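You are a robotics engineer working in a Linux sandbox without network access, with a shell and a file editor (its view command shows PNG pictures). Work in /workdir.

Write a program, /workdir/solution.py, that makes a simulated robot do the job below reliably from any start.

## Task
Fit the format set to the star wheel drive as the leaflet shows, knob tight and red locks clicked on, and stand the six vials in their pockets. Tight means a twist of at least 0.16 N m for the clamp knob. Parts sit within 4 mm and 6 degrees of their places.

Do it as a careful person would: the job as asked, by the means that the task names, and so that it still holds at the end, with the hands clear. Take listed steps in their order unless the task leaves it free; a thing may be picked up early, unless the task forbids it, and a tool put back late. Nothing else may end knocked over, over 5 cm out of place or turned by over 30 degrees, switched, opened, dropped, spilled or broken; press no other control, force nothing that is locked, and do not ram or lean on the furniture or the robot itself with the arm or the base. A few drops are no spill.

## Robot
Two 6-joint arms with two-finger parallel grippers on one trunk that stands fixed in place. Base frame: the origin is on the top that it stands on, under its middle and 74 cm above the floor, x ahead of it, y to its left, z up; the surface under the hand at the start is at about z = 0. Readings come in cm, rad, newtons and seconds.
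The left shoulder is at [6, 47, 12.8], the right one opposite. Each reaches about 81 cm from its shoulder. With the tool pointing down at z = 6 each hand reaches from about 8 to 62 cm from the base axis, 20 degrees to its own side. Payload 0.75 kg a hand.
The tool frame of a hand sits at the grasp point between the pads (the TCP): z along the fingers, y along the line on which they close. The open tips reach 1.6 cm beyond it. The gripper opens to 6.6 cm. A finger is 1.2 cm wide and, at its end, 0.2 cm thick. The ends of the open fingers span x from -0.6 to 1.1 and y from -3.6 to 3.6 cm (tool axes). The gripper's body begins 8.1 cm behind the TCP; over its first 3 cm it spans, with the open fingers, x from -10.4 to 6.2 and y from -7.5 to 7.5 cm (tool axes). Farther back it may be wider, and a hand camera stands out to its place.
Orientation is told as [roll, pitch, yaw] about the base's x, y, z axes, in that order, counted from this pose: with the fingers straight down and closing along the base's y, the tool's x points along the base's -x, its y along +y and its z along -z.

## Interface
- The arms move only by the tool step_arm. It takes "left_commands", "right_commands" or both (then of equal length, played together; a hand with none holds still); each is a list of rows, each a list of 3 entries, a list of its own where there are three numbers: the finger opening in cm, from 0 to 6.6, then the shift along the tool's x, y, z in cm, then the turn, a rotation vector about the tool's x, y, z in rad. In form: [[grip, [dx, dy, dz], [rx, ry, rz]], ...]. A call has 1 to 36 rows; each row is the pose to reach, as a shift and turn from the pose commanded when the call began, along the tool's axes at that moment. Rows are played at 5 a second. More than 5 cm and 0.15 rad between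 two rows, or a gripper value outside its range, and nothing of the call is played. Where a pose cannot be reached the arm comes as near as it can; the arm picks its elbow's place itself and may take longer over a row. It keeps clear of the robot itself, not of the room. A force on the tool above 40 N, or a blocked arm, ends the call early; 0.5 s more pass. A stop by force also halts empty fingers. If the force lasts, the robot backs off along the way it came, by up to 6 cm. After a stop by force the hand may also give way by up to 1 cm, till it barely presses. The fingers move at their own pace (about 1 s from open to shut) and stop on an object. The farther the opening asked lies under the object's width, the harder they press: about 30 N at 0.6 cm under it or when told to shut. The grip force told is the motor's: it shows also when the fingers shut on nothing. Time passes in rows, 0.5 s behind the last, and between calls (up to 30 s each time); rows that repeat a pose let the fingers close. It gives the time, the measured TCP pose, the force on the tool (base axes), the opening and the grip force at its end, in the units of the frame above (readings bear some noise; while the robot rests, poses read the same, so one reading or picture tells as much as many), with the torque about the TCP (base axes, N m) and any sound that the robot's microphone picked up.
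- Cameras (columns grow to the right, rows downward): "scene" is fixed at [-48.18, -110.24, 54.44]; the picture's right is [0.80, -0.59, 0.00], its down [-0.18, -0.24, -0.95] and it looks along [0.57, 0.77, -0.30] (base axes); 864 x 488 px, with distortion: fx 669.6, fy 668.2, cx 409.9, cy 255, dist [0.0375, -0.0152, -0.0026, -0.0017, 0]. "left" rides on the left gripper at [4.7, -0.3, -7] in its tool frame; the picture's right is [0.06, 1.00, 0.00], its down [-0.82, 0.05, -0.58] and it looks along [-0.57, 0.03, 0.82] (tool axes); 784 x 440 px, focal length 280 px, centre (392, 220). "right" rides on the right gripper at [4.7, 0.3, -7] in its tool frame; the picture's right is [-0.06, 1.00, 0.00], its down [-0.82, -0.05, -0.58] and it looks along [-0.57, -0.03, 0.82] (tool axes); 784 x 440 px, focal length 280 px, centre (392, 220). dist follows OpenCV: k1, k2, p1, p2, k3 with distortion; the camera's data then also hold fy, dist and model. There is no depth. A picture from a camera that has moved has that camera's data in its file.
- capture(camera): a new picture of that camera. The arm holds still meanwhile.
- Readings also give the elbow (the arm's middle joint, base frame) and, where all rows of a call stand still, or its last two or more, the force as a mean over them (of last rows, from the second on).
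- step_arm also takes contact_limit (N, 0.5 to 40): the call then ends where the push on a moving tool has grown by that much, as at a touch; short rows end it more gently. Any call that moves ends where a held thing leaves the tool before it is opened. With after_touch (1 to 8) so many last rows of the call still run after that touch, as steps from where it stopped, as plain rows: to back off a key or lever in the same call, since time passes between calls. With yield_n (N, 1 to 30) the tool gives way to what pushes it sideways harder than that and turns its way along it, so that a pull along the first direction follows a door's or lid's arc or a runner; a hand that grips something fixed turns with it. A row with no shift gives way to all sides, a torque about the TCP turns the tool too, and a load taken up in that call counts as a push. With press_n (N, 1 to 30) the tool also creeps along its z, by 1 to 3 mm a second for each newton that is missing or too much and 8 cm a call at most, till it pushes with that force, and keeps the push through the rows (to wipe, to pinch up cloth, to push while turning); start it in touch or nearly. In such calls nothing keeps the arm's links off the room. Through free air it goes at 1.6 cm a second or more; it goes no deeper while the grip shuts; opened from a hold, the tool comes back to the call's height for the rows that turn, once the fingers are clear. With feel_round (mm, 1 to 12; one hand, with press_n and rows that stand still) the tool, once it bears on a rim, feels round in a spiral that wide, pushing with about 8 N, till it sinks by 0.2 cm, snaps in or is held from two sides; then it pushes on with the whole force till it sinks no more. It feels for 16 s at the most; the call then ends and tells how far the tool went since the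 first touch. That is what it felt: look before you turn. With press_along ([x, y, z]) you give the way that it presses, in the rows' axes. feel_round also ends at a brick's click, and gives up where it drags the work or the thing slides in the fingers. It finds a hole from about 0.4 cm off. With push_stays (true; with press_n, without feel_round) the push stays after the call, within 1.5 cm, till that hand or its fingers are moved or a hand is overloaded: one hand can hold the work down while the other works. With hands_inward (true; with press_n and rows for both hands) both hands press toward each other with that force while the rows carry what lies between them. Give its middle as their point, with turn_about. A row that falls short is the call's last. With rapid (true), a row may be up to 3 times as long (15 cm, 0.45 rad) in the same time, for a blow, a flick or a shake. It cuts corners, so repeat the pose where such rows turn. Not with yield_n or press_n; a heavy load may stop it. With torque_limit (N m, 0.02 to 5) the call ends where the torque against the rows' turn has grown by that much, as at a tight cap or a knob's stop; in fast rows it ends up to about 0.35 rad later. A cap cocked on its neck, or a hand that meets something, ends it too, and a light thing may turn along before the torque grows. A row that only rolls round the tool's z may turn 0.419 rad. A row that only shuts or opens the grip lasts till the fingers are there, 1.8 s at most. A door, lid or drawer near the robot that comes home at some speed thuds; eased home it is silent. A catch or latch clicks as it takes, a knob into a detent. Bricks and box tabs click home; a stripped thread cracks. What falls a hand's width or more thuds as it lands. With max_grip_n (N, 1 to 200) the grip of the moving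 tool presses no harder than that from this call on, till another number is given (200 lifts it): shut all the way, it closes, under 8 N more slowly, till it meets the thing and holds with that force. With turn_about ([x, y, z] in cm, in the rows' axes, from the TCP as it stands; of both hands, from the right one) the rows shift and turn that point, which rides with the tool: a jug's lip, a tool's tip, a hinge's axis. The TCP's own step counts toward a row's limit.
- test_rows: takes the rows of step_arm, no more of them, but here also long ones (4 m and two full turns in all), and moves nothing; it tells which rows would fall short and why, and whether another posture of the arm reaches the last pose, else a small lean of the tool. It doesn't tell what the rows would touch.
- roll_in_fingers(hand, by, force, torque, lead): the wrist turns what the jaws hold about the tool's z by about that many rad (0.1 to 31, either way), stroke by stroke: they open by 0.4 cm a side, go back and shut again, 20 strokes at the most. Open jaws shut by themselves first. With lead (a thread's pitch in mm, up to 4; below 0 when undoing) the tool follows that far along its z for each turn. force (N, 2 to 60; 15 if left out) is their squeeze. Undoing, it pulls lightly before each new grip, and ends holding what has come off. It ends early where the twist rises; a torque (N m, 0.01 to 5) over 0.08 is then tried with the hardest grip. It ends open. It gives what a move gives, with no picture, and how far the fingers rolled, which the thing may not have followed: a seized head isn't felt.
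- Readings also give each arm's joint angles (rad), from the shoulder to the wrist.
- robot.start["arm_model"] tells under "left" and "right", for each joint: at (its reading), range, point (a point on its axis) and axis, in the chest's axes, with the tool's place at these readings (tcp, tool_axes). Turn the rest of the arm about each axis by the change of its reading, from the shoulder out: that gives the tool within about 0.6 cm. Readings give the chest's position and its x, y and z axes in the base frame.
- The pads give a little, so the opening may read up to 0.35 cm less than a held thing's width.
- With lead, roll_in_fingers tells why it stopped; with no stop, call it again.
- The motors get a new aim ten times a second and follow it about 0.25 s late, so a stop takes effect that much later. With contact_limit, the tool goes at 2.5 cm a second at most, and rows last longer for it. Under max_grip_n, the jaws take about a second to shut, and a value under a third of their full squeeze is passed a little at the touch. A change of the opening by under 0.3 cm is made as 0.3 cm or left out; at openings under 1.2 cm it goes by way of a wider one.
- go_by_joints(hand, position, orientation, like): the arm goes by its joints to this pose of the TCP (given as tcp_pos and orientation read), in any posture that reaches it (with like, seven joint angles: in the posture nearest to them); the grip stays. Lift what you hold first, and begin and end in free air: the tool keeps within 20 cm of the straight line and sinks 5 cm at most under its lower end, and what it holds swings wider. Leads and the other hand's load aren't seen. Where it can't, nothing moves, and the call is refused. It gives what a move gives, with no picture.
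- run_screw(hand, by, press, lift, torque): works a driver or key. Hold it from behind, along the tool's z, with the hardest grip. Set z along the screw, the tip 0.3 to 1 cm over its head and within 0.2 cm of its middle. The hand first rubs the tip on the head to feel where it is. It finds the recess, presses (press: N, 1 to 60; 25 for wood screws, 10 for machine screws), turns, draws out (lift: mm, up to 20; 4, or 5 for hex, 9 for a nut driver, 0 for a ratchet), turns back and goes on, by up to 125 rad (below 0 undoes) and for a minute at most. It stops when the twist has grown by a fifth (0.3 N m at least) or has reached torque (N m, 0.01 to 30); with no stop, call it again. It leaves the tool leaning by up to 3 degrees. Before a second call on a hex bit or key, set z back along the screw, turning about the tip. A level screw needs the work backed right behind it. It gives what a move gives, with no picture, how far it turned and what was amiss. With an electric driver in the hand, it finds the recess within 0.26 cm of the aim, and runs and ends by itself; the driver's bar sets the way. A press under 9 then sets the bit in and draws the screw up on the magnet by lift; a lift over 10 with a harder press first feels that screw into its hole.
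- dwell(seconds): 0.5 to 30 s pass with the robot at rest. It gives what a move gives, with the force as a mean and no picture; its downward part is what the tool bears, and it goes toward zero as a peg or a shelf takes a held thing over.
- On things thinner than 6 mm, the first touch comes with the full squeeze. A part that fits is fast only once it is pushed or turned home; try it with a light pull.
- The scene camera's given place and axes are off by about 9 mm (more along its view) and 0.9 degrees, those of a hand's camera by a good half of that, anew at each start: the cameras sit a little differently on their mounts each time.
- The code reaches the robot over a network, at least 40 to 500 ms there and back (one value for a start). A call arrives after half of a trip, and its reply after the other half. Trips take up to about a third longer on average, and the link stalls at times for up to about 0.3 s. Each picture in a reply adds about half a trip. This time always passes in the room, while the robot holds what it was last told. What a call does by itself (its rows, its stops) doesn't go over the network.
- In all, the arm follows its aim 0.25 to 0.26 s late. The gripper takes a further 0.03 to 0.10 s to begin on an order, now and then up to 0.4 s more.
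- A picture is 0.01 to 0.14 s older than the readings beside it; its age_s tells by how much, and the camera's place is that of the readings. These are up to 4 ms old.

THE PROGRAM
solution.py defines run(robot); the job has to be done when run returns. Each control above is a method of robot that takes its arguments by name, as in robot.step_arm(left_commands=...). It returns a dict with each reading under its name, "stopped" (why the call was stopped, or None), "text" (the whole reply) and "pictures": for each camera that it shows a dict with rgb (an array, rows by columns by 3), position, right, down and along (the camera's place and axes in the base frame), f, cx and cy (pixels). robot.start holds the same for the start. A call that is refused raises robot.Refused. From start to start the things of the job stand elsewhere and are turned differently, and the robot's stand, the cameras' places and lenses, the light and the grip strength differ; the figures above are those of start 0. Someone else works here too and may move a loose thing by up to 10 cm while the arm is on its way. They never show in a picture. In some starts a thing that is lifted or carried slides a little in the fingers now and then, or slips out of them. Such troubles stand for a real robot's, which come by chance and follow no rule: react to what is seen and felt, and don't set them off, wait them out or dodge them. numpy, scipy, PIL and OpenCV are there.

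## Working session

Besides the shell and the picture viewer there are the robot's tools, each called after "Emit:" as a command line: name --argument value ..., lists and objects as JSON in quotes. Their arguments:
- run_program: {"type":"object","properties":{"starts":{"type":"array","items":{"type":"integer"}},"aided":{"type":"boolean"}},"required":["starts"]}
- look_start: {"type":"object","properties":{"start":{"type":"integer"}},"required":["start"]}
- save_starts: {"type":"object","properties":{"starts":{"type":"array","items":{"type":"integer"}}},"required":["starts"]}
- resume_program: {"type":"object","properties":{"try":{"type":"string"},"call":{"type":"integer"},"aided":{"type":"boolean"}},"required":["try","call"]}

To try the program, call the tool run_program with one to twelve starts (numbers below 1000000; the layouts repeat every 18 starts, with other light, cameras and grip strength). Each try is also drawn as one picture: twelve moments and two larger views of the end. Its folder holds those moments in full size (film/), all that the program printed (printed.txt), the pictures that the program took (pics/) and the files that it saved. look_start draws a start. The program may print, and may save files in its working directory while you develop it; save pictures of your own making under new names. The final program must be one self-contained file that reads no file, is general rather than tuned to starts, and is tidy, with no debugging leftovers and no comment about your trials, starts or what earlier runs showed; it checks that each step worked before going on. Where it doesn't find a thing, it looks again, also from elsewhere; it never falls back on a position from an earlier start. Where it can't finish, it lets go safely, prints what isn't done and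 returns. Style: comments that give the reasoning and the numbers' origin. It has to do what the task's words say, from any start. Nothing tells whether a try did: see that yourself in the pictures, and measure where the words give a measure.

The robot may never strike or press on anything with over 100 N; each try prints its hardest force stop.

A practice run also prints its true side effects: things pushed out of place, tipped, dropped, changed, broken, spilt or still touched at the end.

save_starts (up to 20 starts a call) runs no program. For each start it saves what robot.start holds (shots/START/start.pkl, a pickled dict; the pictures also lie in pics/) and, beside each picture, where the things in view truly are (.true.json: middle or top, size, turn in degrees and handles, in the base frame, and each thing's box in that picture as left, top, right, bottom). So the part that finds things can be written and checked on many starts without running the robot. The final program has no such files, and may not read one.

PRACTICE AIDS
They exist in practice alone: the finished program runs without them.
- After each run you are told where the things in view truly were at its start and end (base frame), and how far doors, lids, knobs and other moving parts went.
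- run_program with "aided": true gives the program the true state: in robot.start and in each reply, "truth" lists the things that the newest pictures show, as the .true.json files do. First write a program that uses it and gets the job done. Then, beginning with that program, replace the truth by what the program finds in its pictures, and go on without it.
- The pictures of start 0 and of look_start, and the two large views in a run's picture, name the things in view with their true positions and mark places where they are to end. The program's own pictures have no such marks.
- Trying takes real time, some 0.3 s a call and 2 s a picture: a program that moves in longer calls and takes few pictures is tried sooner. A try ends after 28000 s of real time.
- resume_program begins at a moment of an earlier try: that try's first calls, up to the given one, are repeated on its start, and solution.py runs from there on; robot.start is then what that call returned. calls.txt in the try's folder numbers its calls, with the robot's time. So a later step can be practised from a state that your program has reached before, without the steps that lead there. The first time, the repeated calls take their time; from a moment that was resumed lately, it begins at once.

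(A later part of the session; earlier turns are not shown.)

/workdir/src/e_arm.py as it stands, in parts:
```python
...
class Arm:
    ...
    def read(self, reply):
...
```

```bash
cd /workdir && cat src/f_calib.py src/g_bench.py src/g_find.py
```

```text
# ---------------------------------------------------------------- calibration

class Calibration:
    """Finds the arms' errors and the drive's place together, from all views of the drive so far."""

    # What the task says of the errors: some degrees at the wrist, and half a cm and half a degree at a camera.
    ARM_SIGMA = np.r_[0.025, 0.01, 0.015, 0.035, 0.035, 0.035, [0.45] * 3, [0.007] * 3, 0.3, 0.3, 0.1, 0.004, 0.004]
    READING_SIGMA = np.r_[[0.015] * 3, [0.0007] * 3]

    def __init__(self, arms):
        self.arms = arms
        self.place = None              # x, y and yaw of the drive
        self.sightings = []
        self.finger_fits = []

    @property
    def drive(self):
        return self.drive_at(self.place)

    @staticmethod
    def drive_at(place):
        return pose([place[0], place[1], 0], rz(place[2]))

    def add_fingers(self, view):
        """The open fingers in a picture tell how the camera sits on its mount."""
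        arm = view.arm
        own = View(dict(rgb=view.rgb, f=view.f, cx=view.centre[0], cy=view.centre[1]), arm.given_mount)
        model, steps = finger_model(arm.opening), np.arange(-1.5, 1.51, 0.15)
        if any(a is arm for a, _, _ in self.finger_fits):
            guesses = [arm.given_mount @ inv(arm.mount())]
        else:
            guesses = best_places(own, model, [pose([x, y, z]) for x in steps for y in steps for z in steps], 3, 6)
        fit = max((Fit([own], model, X, [1, 1, 1, 0.02, 0.02, 0.02]) for X in guesses), key=lambda f: f.quality)
        if fit.quality > 0.75:
            # Every picture shows the same fingers, so more of them add little: 0.4 mm and 0.2 degrees remain.
            weight = inv(inv(fit.info + np.eye(6)) + np.diag(np.r_[[0.08] * 3, [0.008] * 3] ** 2))
            self.finger_fits.append((arm, fit.X, np.linalg.cholesky(weight).T))
            self.solve()

    def add_drive(self, view, fit):
        lever = np.eye(6)
        lever[:3, 3:] = np.cross(np.eye(3), fit.X[:3, 3] - view.tool[:3, 3]).T
        spread = inv(fit.info + np.eye(6) * 0.01) + lever @ np.diag(self.READING_SIGMA ** 2) @ lever.T
        if self.place is None:
            self.place = np.r_[fit.X[:2, 3], heading(fit.X[:3, 0])]
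        self.sightings.append((view.arm, view.q, view.camera, fit.X, np.linalg.cholesky(inv(spread)).T))
        self.solve()

    def misfits(self, x):
        errors = dict(zip(self.arms, x[3:].reshape(2, -1)))
        drive, mounts = self.drive_at(x[:3]), {arm: arm.mount(errors[arm]) for arm in self.arms}
        rows = [root @ gap(X, camera @ inv(arm.tool_at(q, errors[arm]) @ mounts[arm]) @ drive)
                for arm, q, camera, X, root in self.sightings]
        rows += [root @ gap(X, arm.given_mount @ inv(mounts[arm])) for arm, X, root in self.finger_fits]
        return np.array(rows)

    def solve(self):
        x = np.r_[np.zeros(3) if self.place is None else self.place, self.arms[0].errors, self.arms[1].errors]
        prior = np.r_[[1e-6] * 3, np.tile(1 / self.ARM_SIGMA ** 2, 2)]
        for attempt in range(3):
            r = self.misfits(x)
            if attempt < 2:
                J = np.array([(self.misfits(x + e) - r).ravel() for e in np.eye(len(x)) * 1e-5]).T / 1e-5
            # After the first step, a view that disagrees with the rest counts less.
            w = np.repeat(1 / (1 + (attempt > 0) * (r ** 2).sum(1) / 25), 6)
            x -= np.linalg.solve(J.T @ (J * w[:, None]) + np.diag(prior), J.T @ (w * r.ravel()) + prior * x)
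        if self.place is not None:
            self.place = x[:3]
        for arm, errors in zip(self.arms, x[3:].reshape(2, -1)):
            arm.errors = errors


# ---------------------------------------------------------------- what stands where

class Thing:
    """A part. While it is lost, X is where it was last known to be, or None."""

    def __init__(self, kind, X=None):
        self.kind, self.X = kind, X
        self.lost, self.sought, self.fitted = X is None, False, False

    @property
    def middle(self):
        return apply(self.X, UP * self.kind.height / 2)


class Seat:
    """Where a part goes on the drive. It is brought in above top, and meets the fit at mouth."""

    def __init__(self, kind, X, mouth, top=None):
        self.kind, self.X, self.mouth, self.top = kind, X, mouth, top or mouth
        self.thing = None


def seats_on(drive):
    """The seats in the leaflet's order."""
    seats = [Seat(kind, lifted(drive, z), SHAFT_TOP, STUD_TOP) for kind, z in ((RING, PLATE_TOP), (WHEEL, 2.0), (WHEEL, 4.2))]
    seats += [Seat(WASHER, lifted(drive, 6.4), STUD_TOP), Seat(KNOB, lifted(drive, KNOB_START), STUD_TOP)]
    seats += [Seat(GUIDE, drive @ pose([0, side * GUIDE_CIRCLE, 2.8], rz(side * pi / 2)), POST_TOP) for side in (1, -1)]
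    seats += [Seat(LOCK, drive @ pose([*post, 4.2]), POST_TOP) for post in POSTS]
    pockets = polar(POCKET_CIRCLE, np.radians([45, 90, 135, -45, -90, -135]))
    return seats + [Seat(VIAL, drive @ pose([*pocket, PLATE_TOP]), 5.0) for pocket in pockets]


class Body:
    """Something in the way: prisms at a pose, and the room to be left around them."""

    def __init__(self, prisms, X, room=0.0):
        self.prisms, self.X, self.room, self.back = prisms, X, room, inv(X)
        corners = np.vstack([np.c_[p.a, np.full(len(p.a), z)] for p in prisms for z in (p.z0, p.z1)])
        self.low, self.high = corners.min(0), corners.max(0)

    def clearance(self, points, needs):
        """The least gap to points that need so much room each; gaps over 3 cm don't matter."""
        local = apply(self.back, points)
        reach = (needs + self.room + 3)[:, None]
        near = ((local > self.low - reach) & (local < self.high + reach)).all(1)
        if not near.any():
            return 3.0
        return min((prism.distance(local[near]) - needs[near]).min() for prism in self.prisms) - self.room


class Bench:
    """The table with all that is known to stand on it."""

    def __init__(self, arms, calibration):
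        self.calibration = calibration
        self.things = [Thing(kind) for kind in KINDS for _ in range(kind.count)]
        self.leaflet = self.board = None
        # The robot itself: a mast that leans back from a round foot, and each arm's plate and waist. Around the
        # mast the room is a cm more than the robot keeps clear of its own accord.
        self.robot = [Body([Cylinder(4.7, 0, 5), Cylinder(5.2, 5, 16)], pose(), 0.6),
                      Body([Cylinder(2.2, 0, 60)], pose([0, 0, 10], ry(-0.42)), 3.0)]
        self.robot += [Body([Cylinder(10.5, 0, 1.2), Cylinder(7.5, 0, 9), Cylinder(6.5, 9, 22)],
                            pose(arm.shoulder * [1, 1, 0]), 0.6) for arm in arms]

    @property
    def drive(self):
        return self.calibration.drive

    @property
    def leaflet_body(self):
        return Body(LEAFLET_BULK, self.leaflet @ pose(R=rx(pi / 2)), 0.3)

    def loose(self, kind=None):
        return [t for t in self.things if not t.fitted and kind in (None, t.kind)]

    def known(self, without=None):
        return [t for t in self.things if t.X is not None and t is not without]

    def on_table(self, points, border=0.0):
        """The table is 80 by 120 cm, and the drive stands 37 cm from its far edge."""
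        x, y, _ = np.moveaxis(apply(inv(self.drive), points), -1, 0)
        return (x > border - 43) & (x < 37 - border) & (abs(y) < 60 - border)

    def has_place_for(self, thing):
        """No part lies on the table's rim or in the leaflet, though their edges and drawings may look like one."""
        skin = apply(thing.X, thing.kind.skin)
        return self.on_table(thing.middle, 2) and self.leaflet_body.clearance(skin, np.zeros(len(skin))) > -0.8

    def behind_drive(self, point):
        """Once the drive is built up, the hand hardly fits between it and the leaflet."""
        x, y, _ = apply(inv(self.drive), point)
        return 0 < x < 22 and abs(y) < 13

    def in_the_way(self, thing):
        on_plate = PLATE[0].beside(apply(inv(self.drive) @ thing.X, thing.kind.skin)).min() < -0.5
        return on_plate or self.behind_drive(thing.middle)

    def fixtures(self):
        """Walls stand just beyond the table's far and left edges."""
        bodies = [Body(PLATE[:-4], self.drive),
                  Body([Prism(rectangle(20, 100), 0, 90)], self.drive @ pose([57, 0, 0])),
                  Body([Prism(rectangle(100, 20), 0, 90)], self.drive @ pose([0, 84, 0]))]
        if self.board is not None:
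            bodies.append(Body(BOARD.solid, self.board))
        return bodies + [self.leaflet_body] + self.robot

    def bodies(self, without=None):
        return self.fixtures() + [Body(t.kind.solid, t.X) for t in self.known(without)]

    def relief(self, kind):
        """The heights of the flat tops on which a part of this kind may lie, and a function that looks them up."""
        flat = [(PLATE[:1], self.drive)] + [(BOARD.solid[:1], self.board)] * (self.board is not None)
        flat += [(t.kind.solid, t.X) for t in self.known() if t.kind in (WHEEL, GUIDE) and t.kind is not kind and not t.lost]
        tops = [(round(X[2, 3] + prism.z1, 1), prism, X) for model, X in flat for prism in model]
        heights = np.zeros((600, 600))     # 4 cells a cm, around the drive

        def cells(points):
            return np.clip((points[:, :2] - self.drive[:2, 3]) * 4 + 300, 0, 599).astype(np.int32)

        for z, prism, X in sorted(tops, key=lambda top: top[0]):
            cv2.fillPoly(heights, [cells(apply(X, np.c_[prism.loops[0], 0 * prism.loops[0][:, 0]]))], z)
        return {0, *(z for z, _, _ in tops)}, lambda points: heights[tuple(cells(points).T[::-1])]

    def in_sight(self, points, eye):
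        """Which points lie over the table, not behind the leaflet or the robot, and where the camera sees
        them at 5 pixels a cm or more and from over 22 degrees up; flatter than that, any edge looks like a disc."""
        far = norm(points - eye, axis=1)
        good = self.on_table(points) & (far < 52) & (eye[2] - points[:, 2] > 0.38 * far)
        for body in [self.leaflet_body] + self.robot:
            for prism in body.prisms:
                good[good] = ~prism.hides(apply(body.back, points[good]), apply(body.back, eye))
        return good

    def screens(self, without=None):
        """What may hide a part's edges."""
        return [(PLATE[:-4], self.drive)] + [(t.kind.solid, t.X) for t in self.known(without) if not t.lost]


def clearances(bodies, T, points):
    """The gaps between points (tool axes, with the room that each needs) and the table and each body."""
    placed = apply(T, points[:, :3])
    return np.array([(placed[:, 2] - points[:, 3]).min()] + [body.clearance(placed, points[:, 3]) for body in bodies])


# ---------------------------------------------------------------- finding parts

def rest_turns(kind):
    """The orientations in which a part may lie, at steps fine enough for a fit to take over."""
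    step = min(0.2, 0.5 / kind.radius)
    spins = np.arange(0, min(kind.period, pi / 4) if kind is WHEEL else kind.period, step) if kind.period else [0]
    for lean in (0, *kind.leans):
        if lean in (0, pi):
            yield from (rz(spin) @ ry(lean) for spin in spins)
        else:
            # The last turn puts a valley between two lobes downward, where the part is the knob.
            n = 12 if lean < 1 else 36
            yield from (rz(k * 2 * pi / n) @ ry(lean) @ rz(pi / 6) for k in range(n))


def spun_like(X, other):
    """X, turned about its axis as the other pose is."""
    return X @ pose(R=rz(heading((inv(X) @ other)[:3, 0])))


def turned_like(kind, X, other):
    """X, turned about its axis as near to the other pose as the part's symmetry allows."""
    angle = heading((inv(X) @ other)[:3, 0])
    return X @ pose(R=rz(angle - wrap(angle, kind.period) if kind.period else angle))


def seeds(view, bench, kind):
    """For each way to lie: all poses, 3 pixels apart, that put the marks on the right colour and rest on something."""
    mask = view.coloured(kind.colour)
    # Every part has edges, so bare stretches of the table are left out.
    near_edges = cv2.dilate((view.edge_maps(3).max(0) > 0.5).astype(np.uint8), np.ones((61, 61), np.uint8)) > 0
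    rows, columns = np.nonzero((mask & near_edges)[::3, ::3])
    pixels = np.c_[columns, rows] * 3
    pixels = pixels[bench.in_sight(view.on_plane(pixels, kind.marks[0, 2]), view.eye)]
    levels, height_at = bench.relief(kind)
    for R in rest_turns(kind):
        marks, foot, middle = kind.marks @ R.T, kind.lowest(pose(R=R)), R @ UP * kind.height / 2
        propped = 0.1 < np.arccos(R[2, 2]) < 1
        for level in {0} if propped else levels:
            places = view.on_plane(pixels, level - foot[2] + marks[0, 2]) - marks[0]
            if propped:
                places = places[(height_at(places + foot) == 0) & (height_at(places + middle + 1.3 * (middle - foot)) > 0)]
            else:
                places = places[height_at(places + middle) == level]
            misses = np.zeros(len(places))
            for mark in marks[1:]:
                index, seen = view.indices(view.project(places + mark))
                misses += np.where(seen, ~mask[index], 0.3)
                places, misses = places[misses < 0.2 * len(marks) + 0.5], misses[misses < 0.2 * len(marks) + 0.5]
            if len(places):
                poses = np.tile(pose(R=R), (len(places), 1, 1))
                poses[:, :3, 3] = places
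                yield poses


def fit_resting(view, kind, X, screens=(), slack=1.0):
    """Fits a part that rests on something: a level one stays level and at its height, to within the camera's errors."""
    sigma = [slack, slack, 0.1, 0.005, 0.005, 0.2] if abs(X[2, 2]) > 0.999 else [slack, slack, 0.15, 0.08, 0.08, 0.2]
    fit = Fit([view], kind.model, X, sigma, screens, spreads=(5, 3, 2, 1.5, 1))
    if kind in (WHEEL, GUIDE) and fit.quality < 0.7:
        # One side may have come to lie on something. These parts are large enough for one picture to tell that.
        leaning = Fit([view], kind.model, X, [slack] * 3 + [0.15, 0.15, 0.2], screens, spreads=(8, 6, 4, 3, 3, 2, 1.5, 1))
        if leaning.quality > fit.quality + 0.15 and -0.4 < kind.lowest(leaning.X)[2] < SHAFT_TOP:
            fit = leaning
    if kind is WHEEL:
        # The pockets look the same after an eighth of a turn, so the square hole has to tell.
        fit.X = best_places(view, kind.model[1:], [fit.X, fit.X @ pose(R=rz(pi / 4))], 1, 1)[0]
    # Parts mostly stand upright, and that counts: the other poses have more freedom to match stray edges.
    fit.score = fit.quality - 0.08 * (X[2, 2] < 0.999)
    return fit


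def scan(view, bench, kind):
    """The parts of a kind that a picture may show, as fits with the best first."""
    guesses = []
    for poses in seeds(view, bench, kind):
        # The edges that show from straight above show from every side.
        edges = visible_edges(kind.model, poses[0], poses[0][:3, 3] + [0.01, 0, 99])
        scores = edge_scores(view, edges[::len(edges) // 60 + 1], poses, 3)
        while scores.max() > 0.45:
            X = poses[scores.argmax()]
            guesses.append((scores.max(), X))
            scores[norm(poses[:, :2, 3] - X[:2, 3], axis=1) < 1.5] = 0

    def together(X, Y):
        """Whether two poses put the first mark on about the same spot of the picture."""
        a, b = (apply(Z, kind.marks[0]) - view.eye for Z in (X, Y))
        return norm(np.cross(a, b)) / norm(b) < 1.5

    fits, tried = [], []
    for _, X in sorted(guesses, key=lambda guess: -guess[0]):
        if len(tried) < 8 + 4 * kind.count and sum(together(X, Y) and abs(Y[2, 2] - X[2, 2]) < 0.05 for Y in tried) < 2:
            tried.append(X)
            fits.append(fit_resting(view, kind, X))
    found = []
    for fit in sorted(fits, key=lambda fit: -fit.score):
        if fit.score > 0.45 and fit.count > 30 and not any(together(fit.X, other.X) for other in found):
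            found.append(fit)
    return found


def is_edge_on(view, thing):
    """Seen from under 17 degrees, a ring or a washer looks like any two straight edges."""
    to_eye = view.eye - thing.middle
    return thing.kind in (RING, WASHER) and abs(to_eye @ thing.X[:3, 2]) < 0.3 * norm(to_eye)


def witnesses(views, bench, thing, reach):
    """The views from within reach that should show most of a part, nearest first."""
    skin = apply(thing.X, thing.kind.skin)
    return sorted((view for view in views if norm(view.eye - thing.middle) < reach
                   and view.shows(view.project(skin)).mean() > 0.45 and bench.in_sight(thing.middle[None], view.eye)[0]),
                  key=lambda view: norm(view.eye - thing.middle))


def overlap(a, b):
    """Whether two parts would take up the same room."""
    return any(Body(p.kind.solid, p.X).clearance(np.vstack([apply(q.X, q.kind.skin), q.middle]), np.zeros(len(q.kind.skin) + 1)) < -0.35
               for p, q in ((a, b), (b, a))) or norm(a.middle - b.middle) < 0.7


def surfaced(kind, X, height_at):
    """X, lifted out of what it lies on: a camera's error may put it some mm in, where no finger could go.

    The outer 30 % of the part are left out, as it may touch a side with them.
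    """
    inner = apply(X, kind.skin * [0.7, 0.7, 1])
    depths = height_at(inner) - inner[:, 2]
    return lifted(X, max(depths[depths < 0.7].max(initial=0), -kind.lowest(X)[2]))


def update(bench, views, kind):
    """Brings the loose parts of a kind up to date with new pictures: confirmed, moved, found or lost."""
    things = bench.loose(kind)
    others = [t for t in bench.known() if t not in things and not t.lost]
    screens = [(PLATE[:-4], bench.drive)] + [(t.kind.solid, t.X) for t in others]
    guesses = [(fit.X, view) for view in views for fit in scan(view, bench, kind)]
    guesses += [(t.X, view) for t in things if t.X is not None for view in witnesses(views, bench, t, 52)[:1]]
    sightings, (_, height_at) = [], bench.relief(kind)
    for X, view in guesses:
        first = fit_resting(view, kind, X, screens)
        new = Thing(kind, surfaced(kind, first.X, height_at))
        if first.count <= 30 or is_edge_on(view, new) or not bench.has_place_for(new):
            continue
        # What is really there shows in other pictures too; in one out of three, something may hide it.
        more = witnesses([v for v in views if v is not view and not is_edge_on(v, new)], bench, new, 52)[:3]
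        fits = [fit_resting(v, kind, first.X, screens, 0.2) for v in more]
        backing = np.mean(sorted(fit.score for fit in fits if fit.count > 30)[-2:] or [first.score - 0.1])
        # It takes less to confirm a part where one was expected than to find one elsewhere.
        expected = any(t.X is not None and norm(t.middle - new.middle) < 1 for t in things)
        sightings.append(((first.score + backing) / 2 + 0.13 * expected, new))
    seen = []
    for score, new in sorted(sightings, key=lambda sighting: -sighting[0]):
        if score > 0.57 and len(seen) < len(things) and not any(overlap(new, t) for t in others + seen):
            seen.append(new)

    def distance(thing, new):
        return 12 if thing.X is None else min(norm(thing.middle - new.middle), 12 if thing.lost else np.inf)

    # Each sighting goes to the nearest part; nobody moves a part by more than 10 cm, but a lost one may be anywhere.
    while seen:
        thing, new = min(itertools.product(things, seen), key=lambda pair: distance(*pair))
        if distance(thing, new) > 12:
            break
        thing.X, thing.lost = new.X if thing.X is None else turned_like(kind, new.X, thing.X), False
        things.remove(thing)
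        seen.remove(new)
    for thing in things:
        thing.lost = thing.lost or bool(witnesses(views, bench, thing, 25))
```

```bash
cd /workdir && cat src/h_plan.py src/i_travel.py src/j_cell.py; cat dev/build.sh
```

```text
# ---------------------------------------------------------------- choosing grasps

STEP = np.radians(15)
HAND_SPAN = 14     # nothing that stands farther than this from a part is in the hand's way


def grasp(kind, yaw, tilt):
    """The tool's pose in the part's frame. Only the last cm of the fingers touches, around x = 0.3.

    An upright knob is taken on the tool's axis, so that the wrist can turn it.
    """
    R = tool_turn(yaw, tilt)
    pad = np.array([0.0 if kind is KNOB and abs(tilt) < 0.01 else 0.3, 0, FINGER_TIP - kind.depth])
    hold = 0.7 if by_boss(kind, tilt) else kind.hold
    if abs(tilt) < 1 and kind in (RING, WASHER, WHEEL, GUIDE):
        # On a flat part, the lower corner of a tilted fingertip must not reach deeper than a level one.
        hold += max((R @ (pad - [x, 0, FINGER_TIP]))[2] for x in (-0.2, 0.85)) - kind.depth
    # A guide is taken at that place on its arc where the fingers close squarely across it.
    along = GUIDE_CIRCLE * (rz(off_centre(kind, yaw))[:, 0] - [1, 0, 0])
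    return pose(UP * hold + along - R @ pad, R)


def off_centre(kind, yaw):
    return wrap(yaw - pi / 2, pi) * (kind is GUIDE)


def by_boss(kind, tilt):
    """A knob that stands on its head is taken by the boss."""
    return kind is KNOB and abs(tilt) > 2


def grip_width(kind, tilt):
    return 2.25 if by_boss(kind, tilt) else kind.width


def jaw_opening(kind, tilt):
    """Wide enough for a part that is 5 mm off, or a knob taken across its lobes."""
    return min(OPEN, grip_width(kind, tilt) + (1.6 if kind is KNOB else 1.1))


def pose_cost(arm, bodies, T, opening, rise, graze):
    """How awkward it is to come down to T from rise cm above; infinite where the hand would cut deeper than graze into anything."""
    if T[2, 2] > -0.5 or abs(T[2, 1]) > 0.6 or not arm.reaches(T) or not arm.reaches(lifted(T, rise), 58.6):
        return np.inf
    gaps = clearances(bodies, T, hand_points(opening))
    if gaps.min() < -graze or any(norm(gap(T, B)[:3]) < 3 and norm(gap(T, B)[3:]) < 0.4 for B in arm.barred):
        return np.inf
    q = arm.joints_for(T)
    strain = (max(arm.stretch(lifted(T, rise)) - 52, 0) / 5) ** 2 + q[3] ** 2 + (q[5] / 2.2) ** 2 + max(0.8 - q[4], 0) * 4
    return strain + 6 * np.exp(-gaps[1:] / 0.35).sum() + 0.5 * np.exp(-gaps[1:] / 1.2).sum()


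class Move:
    """One arm takes a part with the grasp (yaw, tilt) and brings it to the pose goal."""

    def __init__(self, cost, thing, arm, yaw, tilt, goal):
        self.cost, self.thing, self.arm, self.tilt, self.goal = cost, thing, arm, tilt, goal
        self.grasp = grasp(thing.kind, yaw, tilt)
        self.width, self.opening = grip_width(thing.kind, tilt), jaw_opening(thing.kind, tilt)


def cheapest(moves):
    return min(filter(None, moves), key=lambda move: move.cost, default=None)


class Planner:
    """Weighs the ways to bring one part somewhere, with the table as it is now.

    After a failure the costs are shaken by up to whim, so that the next try goes another way, and the
    fingers may graze things by a few mm.
    If the part is set down, then beyond the hand's span from the parts in shunned.
    """

    # Tilts of the fingers against the part's axis; those past 50 degrees serve to turn a part over.
    TILTS = np.radians(np.arange(-170, 181, 10))

    def __init__(self, arms, bench, thing, whim=0, shunned=()):
        self.arms, self.bench, self.thing, self.kind = arms, bench, thing, thing.kind
        self.whim, self.dice, self.shunned = whim, np.random.default_rng(whim), shunned
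        self.bodies = bench.bodies(without=thing)
        self.known = {}

    def costs(self, arm, X, tilt, rise):
        """The cost of each direction of the grasp, for the part at X."""
        key = arm.name, X.tobytes(), tilt, rise
            opening = jaw_opening(self.kind, tilt)
            costs = np.array([pose_cost(arm, self.bodies, X @ grasp(self.kind, yaw, tilt), opening, rise, 0.03 * self.whim)
                              for yaw in self.kind.grips])
            if self.kind is KNOB and not by_boss(KNOB, tilt):
                # Every other direction meets two lobes head on: that will do for carrying, but not for turning.
                costs[1::2] += 0.5 if tilt else np.inf
            self.known[key] = costs + self.whim * self.dice.random(len(costs))

    def move(self, X, goal, seat=None):
        """The best single move from X to goal, or None. The goal may be turned as the part's symmetry allows.

        Into a seat the fingers tilt by 40 degrees at most, and not at all for the knob; a guide is held at its middle.
        """
        rise, most_tilt = (seat.top + 0.8 - goal[2, 3], 0.7 * (self.kind is not KNOB)) if seat else (4.0, pi)
        lever = abs(off_centre(self.kind, self.kind.grips)) * (1e6 if seat else 6)
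        best, grips = None, self.kind.grips
        turns = grips[:, None] - grips
        alike = abs(wrap(turns, self.kind.period or STEP)) < 1e-6
        # Upright fingers hold best; a part that lies over needs them tilted anyway.
        tilt_cost = 3.0 if max(lean_of(X), lean_of(goal)) < 0.8 else 0.0
        for tilt in sorted(self.TILTS[abs(self.TILTS) <= most_tilt], key=abs):
            base = tilt_cost * tilt ** 2
            for arm in self.arms:
                if best and base > best.cost:
                    return best
                taking = self.costs(arm, X, tilt, 5.0) + np.where(lever < 99, lever, np.inf)
                if taking.min() == np.inf:
                    continue
                total = np.where(alike, base + taking[:, None] + self.costs(arm, goal, tilt, rise), np.inf)
                # All else being equal, the wrist had better roll little between the two places.
                total = total + 0.1 * abs(wrap(heading(goal[:3, 0]) - heading(X[:3, 0]) - turns))
                i, j = np.unravel_index(total.argmin(), total.shape)
                if total[i, j] < (best.cost if best else np.inf):
                    best = Move(total[i, j], self.thing, arm, grips[i], tilt, goal @ pose(R=rz(-turns[i, j])))
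        return best

    def to_seat(self, seat):
        return self.move(self.thing.X, seat.X, seat)

    def free_places(self):
        """Places on the bare table with room for the part and the fingers, 5 cm apart, within easy reach first."""
        grid = np.array([[x, y, 0.5] for x in np.arange(8, 60, 1.5) for y in np.arange(-45, 45, 1.5)])
        room = np.min([prism.distance(apply(body.back, grid)) - body.room for body in self.bodies for prism in body.prisms], 0)
        need = 4.0 if self.kind is GUIDE else self.kind.radius + 1.2
        places = []
        for k in np.argsort(-room):
            if (room[k] > need and self.bench.on_table(grid[k], 8) and not self.bench.behind_drive(grid[k])
                    and all(norm(grid[k] - t.middle) > HAND_SPAN for t in self.shunned)
                    and all(norm(grid[k] - grid[j]) > 5 for j in places)):
                places.append(k)
        places.sort(key=lambda k: norm(grid[k] - self.bench.drive[:3, 3]) - 4 * min(room[k] - need, 5))
        return grid[places] * [1, 1, 0]

    def has_room(self, X):
        skin = np.c_[self.kind.skin, np.zeros(len(self.kind.skin))]
        return clearances(self.bodies, X, skin)[1:].min() > 1.0

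    def via(self, turns, onward):
        """The best move to a free place, in one of these turns, from which onward(pose) finds a next move."""
        moves = []
        for place in self.free_places():
            for R in turns:
                Y = pose(place - R @ UP * self.kind.height / 2 * [1, 1, 0] - UP * self.kind.lowest(pose(R=R))[2], R)
                first = self.has_room(Y) and self.move(self.thing.X, Y)
                second = first and onward(Y)
                if second:
                    first.cost += second.cost
                    moves.append(first)
            if len(moves) >= 6:
                break
        return cheapest(moves)

    def stopover(self, seat):
        """A move to the table that brings the part nearer to being fitted, or None.

        One move turns a part by about 100 degrees at most, so one that stands on its head is laid down first.
        """
        yaws = [rz(k * pi / 6) for k in range(12)]
        move = self.via(yaws if self.kind is GUIDE else yaws[:1], lambda Y: self.move(Y, seat.X, seat))
        if move or pi / 2 not in self.kind.leans:
            return move
        return self.via([R @ ry(pi / 2) @ rz(pi / 6) for R in yaws], lambda Y: self.move(Y, pose([*Y[:2, 3], 0])))


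# ---------------------------------------------------------------- getting about

SAFE_HEIGHT = 11.5   # a cm over the fitted knob, the highest thing but the leaflet


def carried_points(arm):
    """The points of the hand and of what it holds."""
    points = hand_points(round(min(max(arm.opening, arm.grip), OPEN), 1))
    if arm.load:
        skin = apply(arm.hold, arm.load.kind.skin)
        points = np.vstack([points, np.c_[skin, np.zeros(len(skin))]])
    return points


def aloft(arm, T, floor, radius=np.inf):
    """T raised until all that the hand carries is above floor, and drawn in to radius from the waist.

    Where the arm couldn't hold the tool like that, it is tipped about the TCP.
    """
    out = (T[:3, 3] - arm.shoulder) * [1, 1, 0]
    pull = out * min(radius / norm(out) - 1, 0)
    points = carried_points(arm)[:, :3]
    for tip in sorted(np.arange(-0.8, 0.81, 0.1), key=abs):
        U = nudge(T, np.r_[pull, tip * np.cross(out, UP) / norm(out)])
        U = lifted(U, max(floor - apply(U, points)[:, 2].min(), 0))
        if arm.reaches(U, 58.8):
            return U
    return None


def way_to(arm, bodies, goal, rise=0.0):
    """Joints for a clear way to goal: rise cm straight up, then over everything, and down. None if there is none."""
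    points = carried_points(arm)
    # A joint that was left at the end of its range comes off it first.
    begin = lifted(arm.tool_at(np.clip(arm.q, arm.limits[:, 0] + 0.15, arm.limits[:, 1] - 0.15)), rise)
    up = arm.line(arm.tool, begin) + [arm.joints_for(begin)] if rise else []

    def is_clear(path, room):
        return all(arm.elbow_is_clear(q, 1.0) and (clearances(bodies, arm.tool_at(q), points) > room).all() for q in path)

    def room_at(T, wanted):
        """Where the hand begins or ends too near to something, it is enough that it comes no nearer."""
        return np.minimum(clearances(bodies, T, points) - 0.15, wanted)

    step = gap(goal, begin)
    if (norm(step[:2]) < 8 and norm(step[3:]) < 0.6
            and is_clear(arm.line(begin, goal, 1.0), room_at(begin, room_at(goal, 0.1)))):
        return up + arm.line(begin, goal, 1.5)
    for floor, radius in [(SAFE_HEIGHT + extra, r) for extra in (0, 3, 6, 12) for r in (np.inf, 50, 42, 33)]:
        stops = [aloft(arm, begin, floor), aloft(arm, begin, floor, radius), aloft(arm, goal, floor, radius), aloft(arm, goal, floor)]
        if any(T is None for T in stops):
            continue
        joints = [arm.joints_for(T) for T in stops]
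        over = [q for a, b in zip(joints, joints[1:]) if norm(a - b) > 0.001 for q in arm.swing(a, b)]
        climb, descent = arm.line(begin, stops[0], 3.0), arm.line(stops[3], goal, 3.0)
        if (is_clear(over, room_at(stops[0], room_at(stops[3], 0.6)))
                and is_clear(climb, room_at(begin, 0)) and is_clear(descent, room_at(goal, 0))):
            return up + climb + over + descent
    return None


def viewpoint(arm, target, distance, yaw, tilt, row=110):
    """The tool's pose for a picture that shows target in that row of its middle column."""
    R = tool_turn(yaw, tilt)
    ray = R @ arm.mount()[:3, :3] @ np.array([0, (row - 220) / 280, 1])
    return pose(np.asarray(target) - ray / norm(ray) * distance - R @ arm.mount()[:3, 3], R)


def stand_off(arm, bodies, T, floor):
    """A pose 8 cm back along the fingers, or else straight up, and above floor: from there the camera sees what lies at T."""
    for back in (T @ pose([0, 0, -8]), lifted(T, 8)):
        raised = aloft(arm, back, floor)
        if raised is not None and clearances(bodies, raised, hand_points(OPEN)).min() > 0:
            return raised
    return lifted(T, 5)


class Lookout:
    """Chooses high viewpoints from which given spots on the table can be seen well."""

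    def __init__(self, bench, samples):
        """samples holds a view of each arm with open fingers: it tells which pixels they cover."""
        self.bench, self.dice = bench, np.random.default_rng(0)
        spots = np.array([[x, y, 1] for x in np.arange(-14, 80, 2.5) for y in np.arange(-66, 68, 2.5)])
        room = np.min([prism.distance(apply(body.back, spots)) for body in bench.fixtures()[1:] for prism in body.prisms], 0)
        self.spots = spots[bench.on_table(spots, 1) & (room > 1)]
        self.outlooks = [(view.arm, T, self.covered(view, T @ view.arm.mount()))
                         for view in samples for T in self.poses(view.arm)]

    def poses(self, arm):
        bodies = self.bench.fixtures()
        for bearing in -arm.side * np.arange(-0.25, 1.8, 0.25):
            for radius, height in ((20, 24), (30, 24), (38, 24), (45, 20)):
                for turn in np.arange(-2.4, 2.5, 0.8):
                    for tilt in (0, 0.35):
                        T = pose([*arm.shoulder[:2] + polar(radius, bearing)[0], height], tool_turn(bearing + turn, tilt))
                        if arm.reaches(T) and clearances(bodies, T, hand_points(OPEN)).min() > 2.5:
                            yield T

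    def covered(self, view, camera):
        """The spots that a camera sees with 2 cm around them, steeply, and at 6 pixels a cm or more."""
        view = copy.copy(view)
        view.camera = camera
        to = self.spots - view.eye
        good = (norm(to, axis=1) < 46) & (-to[:, 2] > 0.62 * norm(to, axis=1))
        for margin in ([2, 0, 0], [-2, 0, 0], [0, 2, 0], [0, -2, 0]):
            good &= view.shows(view.project(self.spots + margin))
        good[good] = self.bench.in_sight(self.spots[good], view.eye)
        return good

    def plan(self, wanted, most, earlier=()):
        """Up to most outlooks that see the most of the wanted spots, in an order with short ways.

        They keep 8 cm from the earlier views, so that what was hidden there comes into sight. A third of
        the outlooks is left out by chance, so that no search goes just like the last one.
        """
        fresh = [o for o in self.outlooks
                 if self.dice.random() > 1 / 3 and all(norm(o[1][:3, 3] - view.tool[:3, 3]) > 8 for view in earlier)]
        left, chosen = wanted.copy(), []
        while fresh and len(chosen) < most:
            # Of equal ones, the nearest to the spots is the best.
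            arm, T, covered = max(fresh, key=lambda o: (1 - norm(self.spots[left & o[2]] - o[1][:3, 3], axis=1) / 150).sum())
            if (left & covered).sum() < max(1, wanted.sum() // 200):
                break
            chosen.append((arm, T))
            left &= ~covered
        return sorted(chosen, key=lambda c: (c[0].side, c[0].side * c[0].joints_for(c[1])[0]))


# ---------------------------------------------------------------- looking around

# Looks at the drive for calibration: distance, turn from the arm's own bearing, tilt, and row in the picture.
# They differ widely in posture, so that each joint's error shows.
DRIVE_LOOKS = [(36, -0.4, 0.1, 100), (30, 0, 0.3, 90), (24, 0.6, 0.25, 120), (24, -1.0, 0, 90),
               (22, -0.5, 0.45, 110), (22, 0.1, 0.15, 70), (28, 0.9, 0, 130), (26, -1.3, 0.35, 100)]


class Cell:
    """The two arms at the table: getting about, and finding out where everything is."""

    def __init__(self, robot):
        self.arms = [Arm(robot, 'left'), Arm(robot, 'right')]
        self.calibration = Calibration(self.arms)
        self.bench = Bench(self.arms, self.calibration)
        self.out = None                # the arm that is away from its rest; only one is at a time
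        self.lookout = None

    # -- getting about

    @staticmethod
    def rest_pose(arm):
        return pose(arm.shoulder + [26, 0, 13], tool_turn(0))

    def travel(self, arm, goal, rise=0.0, opening=None):
        """Takes an arm to goal on a clear way, after the other one has gone to its rest."""
        if self.out not in (None, arm):
            self.travel(self.out, self.rest_pose(self.out))
        self.out = arm
        if opening:
            arm.grip = opening
        bodies = self.bench.bodies(without=arm.load)
        if arm.load:
            # A part may slide down in the fingers on its way, so it passes 2 cm higher over the knob's place.
            bodies.append(Body([Cylinder(KNOB.radius, 0, KNOB_HOME + KNOB.height + 2)], self.bench.drive))
        path = way_to(arm, bodies, goal, rise)
        if path is None:
            # Every place can be reached from the rest pose, though not always from every other.
            arm.follow(way_to(arm, bodies, self.rest_pose(arm), rise) or [])
            path = way_to(arm, bodies, goal)
        if path is None:
            raise Trouble(f'the {arm.name} arm has no clear way')
        arm.follow(path)

    # -- finding the drive

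    def look_at_drive(self, arm, distance, turn, tilt, row):
        """A picture of the drive, or, until it is found, of the table's middle between the arms."""
        found = self.calibration.place is not None
        middle = self.bench.drive[:3, 3] + UP * 2 if found else np.array([34, 0, 1.2])
        bearing = heading(middle - arm.shoulder)
        # Where the arm is too short, the hand stays farther back and looks more ahead.
        for k in range(30):
            T = viewpoint(arm, middle, distance, bearing - arm.side * turn * 0.9 ** k, tilt + 0.05 * k, row + 6 * k)
            if arm.reaches(T):
                break
        arm.follow(arm.swing(arm.q, arm.joints_for(T)))
        view = arm.look()
        self.calibration.add_fingers(view)
        arm.place(view)
        # The grids span what the errors still allow: a few degrees at the wrist are 6 cm on the table.
        sightings = sum(s[0] is arm for s in self.calibration.sightings)
        reach, pitch, turns = (12, 0.7, 6) if not found else (6, 0.6, 3) if sightings < 2 else (1.2, 0.3, 1)
        centre = self.bench.drive if found else pose(middle * [1, 1, 0])
        steps = np.arange(-reach, reach + 0.01, pitch)
        poses = [nudge(centre, [x, y, 0, 0, 0, 0.05 * k]) for x in steps for y in steps for k in range(-turns, turns + 1)]
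        fit = max((Fit([view], PLATE, X, [1.5] * 3 + [0.05] * 3, spreads=(6, 4, 3, 3, 2, 1.5, 1))
                   for X in best_places(view, PLATE, poses, 4, 12 if sightings < 2 else 4)), key=lambda f: f.quality)
        if fit.quality > 0.6:
            self.calibration.add_drive(view, fit)
        return view

    def calibrate(self):
        """Finds the drive and the arms' errors. All these poses are well above everything on the table."""
        views = []
        for arm in self.arms:
            arm.follow(arm.swing(arm.q, arm.joints_for(self.rest_pose(arm))))
        for arm in self.arms:
            for k, look in enumerate(DRIVE_LOOKS * 2):
                sightings = sum(s[0] is arm for s in self.calibration.sightings)
                if k >= len(DRIVE_LOOKS) and sightings >= 6:
                    break
                views.append(self.look_at_drive(arm, *look))
            else:
                raise Trouble('the drive is not to be seen')
            if arm is self.arms[0]:
                arm.follow(arm.swing(arm.q, arm.joints_for(self.rest_pose(arm))))
        self.out = self.arms[1]
        return [view.arm.place(view) for view in views]

    # -- finding the parts

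    def look_at(self, wanted, most, earlier=()):
        """Pictures of the wanted spots, from above."""
        views = []
        for arm, T in self.lookout.plan(wanted, most, earlier):
            self.travel(arm, T, opening=OPEN)
            views.append(arm.look())
        return views

    def survey(self):
        """Finds the drive, the leaflet, the board and the parts."""
        bench, views = self.bench, self.calibrate()
        # The leaflet stands behind the drive.
        bench.leaflet = max((Fit(views, LEAFLET, bench.drive @ pose([x, 0, 0]), [2, 2, 0.05, 0.002, 0.002, 0.05],
                                 spreads=(8, 6, 4, 3, 2, 1.5, 1)) for x in (15, 17, 19, 21)), key=lambda fit: fit.quality).X
        self.lookout = Lookout(bench, [views[0], views[-1]])
        seen = [self.lookout.covered(view, view.camera) for view in views]
        for arm in self.arms:
            # Most of what a camera sees of the table is bare.
            arm.grey = np.median(np.vstack([view.sample(view.project(self.lookout.spots[covered])[None])[0]
                                            for view, covered in zip(views, seen) if view.arm is arm and covered.any()]), 0)
        views += self.look_at(~np.any(seen, 0), 12)
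        boards = [fit for view in views for fit in scan(view, bench, BOARD)]
        if boards:
            bench.board = max(boards, key=lambda fit: fit.quality ** 3 * fit.count).X
        for kind in KINDS:
            update(bench, views, kind)

    def search(self, kind):
        """Looks for the lost parts of a kind: near where they were, then farther and farther off."""
        views, spots = [], self.lookout.spots
        for radius, most in ((5, 1), (13, 2), (13, 2), (30, 5), (200, 14)):
            lost = [t for t in self.bench.loose(kind) if t.lost]
            if lost:
                near = [norm(spots - t.X[:3, 3], axis=1) < radius + t.X[2, 3] for t in lost if t.X is not None]
                if near or radius > 100:
                    new = self.look_at(np.any(near, 0) if radius < 100 else np.ones(len(spots), bool), most, views)
                    update(self.bench, new, kind)
                    views += new
        for thing in self.bench.loose(kind):
            thing.sought = thing.lost


#!/bin/bash
# usage: build.sh experiment.py  -> solution.py with logging
cd /workdir; cat src/[a-y]_*.py ${1:+dev/$1} dev/z_log.py > solution.py; python3 -m py_compile solution.py
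```

```bash
cd /workdir && cat dev/ed.py && cat src/[a-y]_*.py > /tmp/all.py && awk 'length>128 {print FILENAME": "FNR": "length}' src/*.py; python3 - <<'E'
import ast,re,collections
src=open('/tmp/all.py').read(); t=ast.parse(src)
words=collections.Counter(re.findall(r'[A-Za-z_]\w*',src))
names=set()
for n in ast.walk(t):
    if isinstance(n,(ast.FunctionDef,ast.ClassDef)): names.add(n.name)
    if isinstance(n,ast.Name) and isinstance(n.ctx,ast.Store): names.add(n.id)
    if isinstance(n,ast.Attribute) and isinstance(n.ctx,ast.Store): names.add(n.attr)
    if isinstance(n,ast.arg): names.add(n.arg)
print([n for n in names if words[n]<2])
# locals stored but never loaded
for f in ast.walk(t):
    if isinstance(f,ast.FunctionDef):
        st={n.id for n in ast.walk(f) if isinstance(n,ast.Name) and isinstance(n.ctx,ast.Store)}|{a.arg for a in f.args.args}
        ld={n.id for n in ast.walk(f) if isinstance(n,ast.Name) and isinstance(n.ctx,ast.Load)}
        u=st-ld-{'_','self'}
        if u: print(f.name,u)
at={n.attr for n in ast.walk(t) if isinstance(n,ast.Attribute) and isinstance(n.ctx,ast.Store)}-{n.attr for n in ast.walk(t) if isinstance(n,ast.Attribute) and isinstance(n.ctx,ast.Load)}
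print(at)
E
```

```text
def sub(f,a,b,n=1):
    f='/workdir/src/'+f if '/' not in f else f
    s=open(f).read(); assert s.count(a)>=1,(f,a); open(f,'w').write(s.replace(a,b) if n==0 else s.replace(a,b,n))
def between(f,a,b,new):
    "replaces from the start of a up to the start of b (b=None: to the end)"
    f='/workdir/src/'+f if '/' not in f else f
    s=open(f).read(); i=s.index(a); j=len(s) if b is None else s.index(b,i+1); open(f,'w').write(s[:i]+new+s[j:])
src/c_parts.py: 49: 151
src/c_parts.py: 87: 129
src/c_parts.py: 105: 134
src/c_parts.py: 106: 132
src/g_find.py: 118: 136
src/h_plan.py: 42: 132
src/i_travel.py: 50: 134
src/m_job.py: 54: 133
[]
lines {'eye'}
hides {'eye'}
{'tilt'}
```

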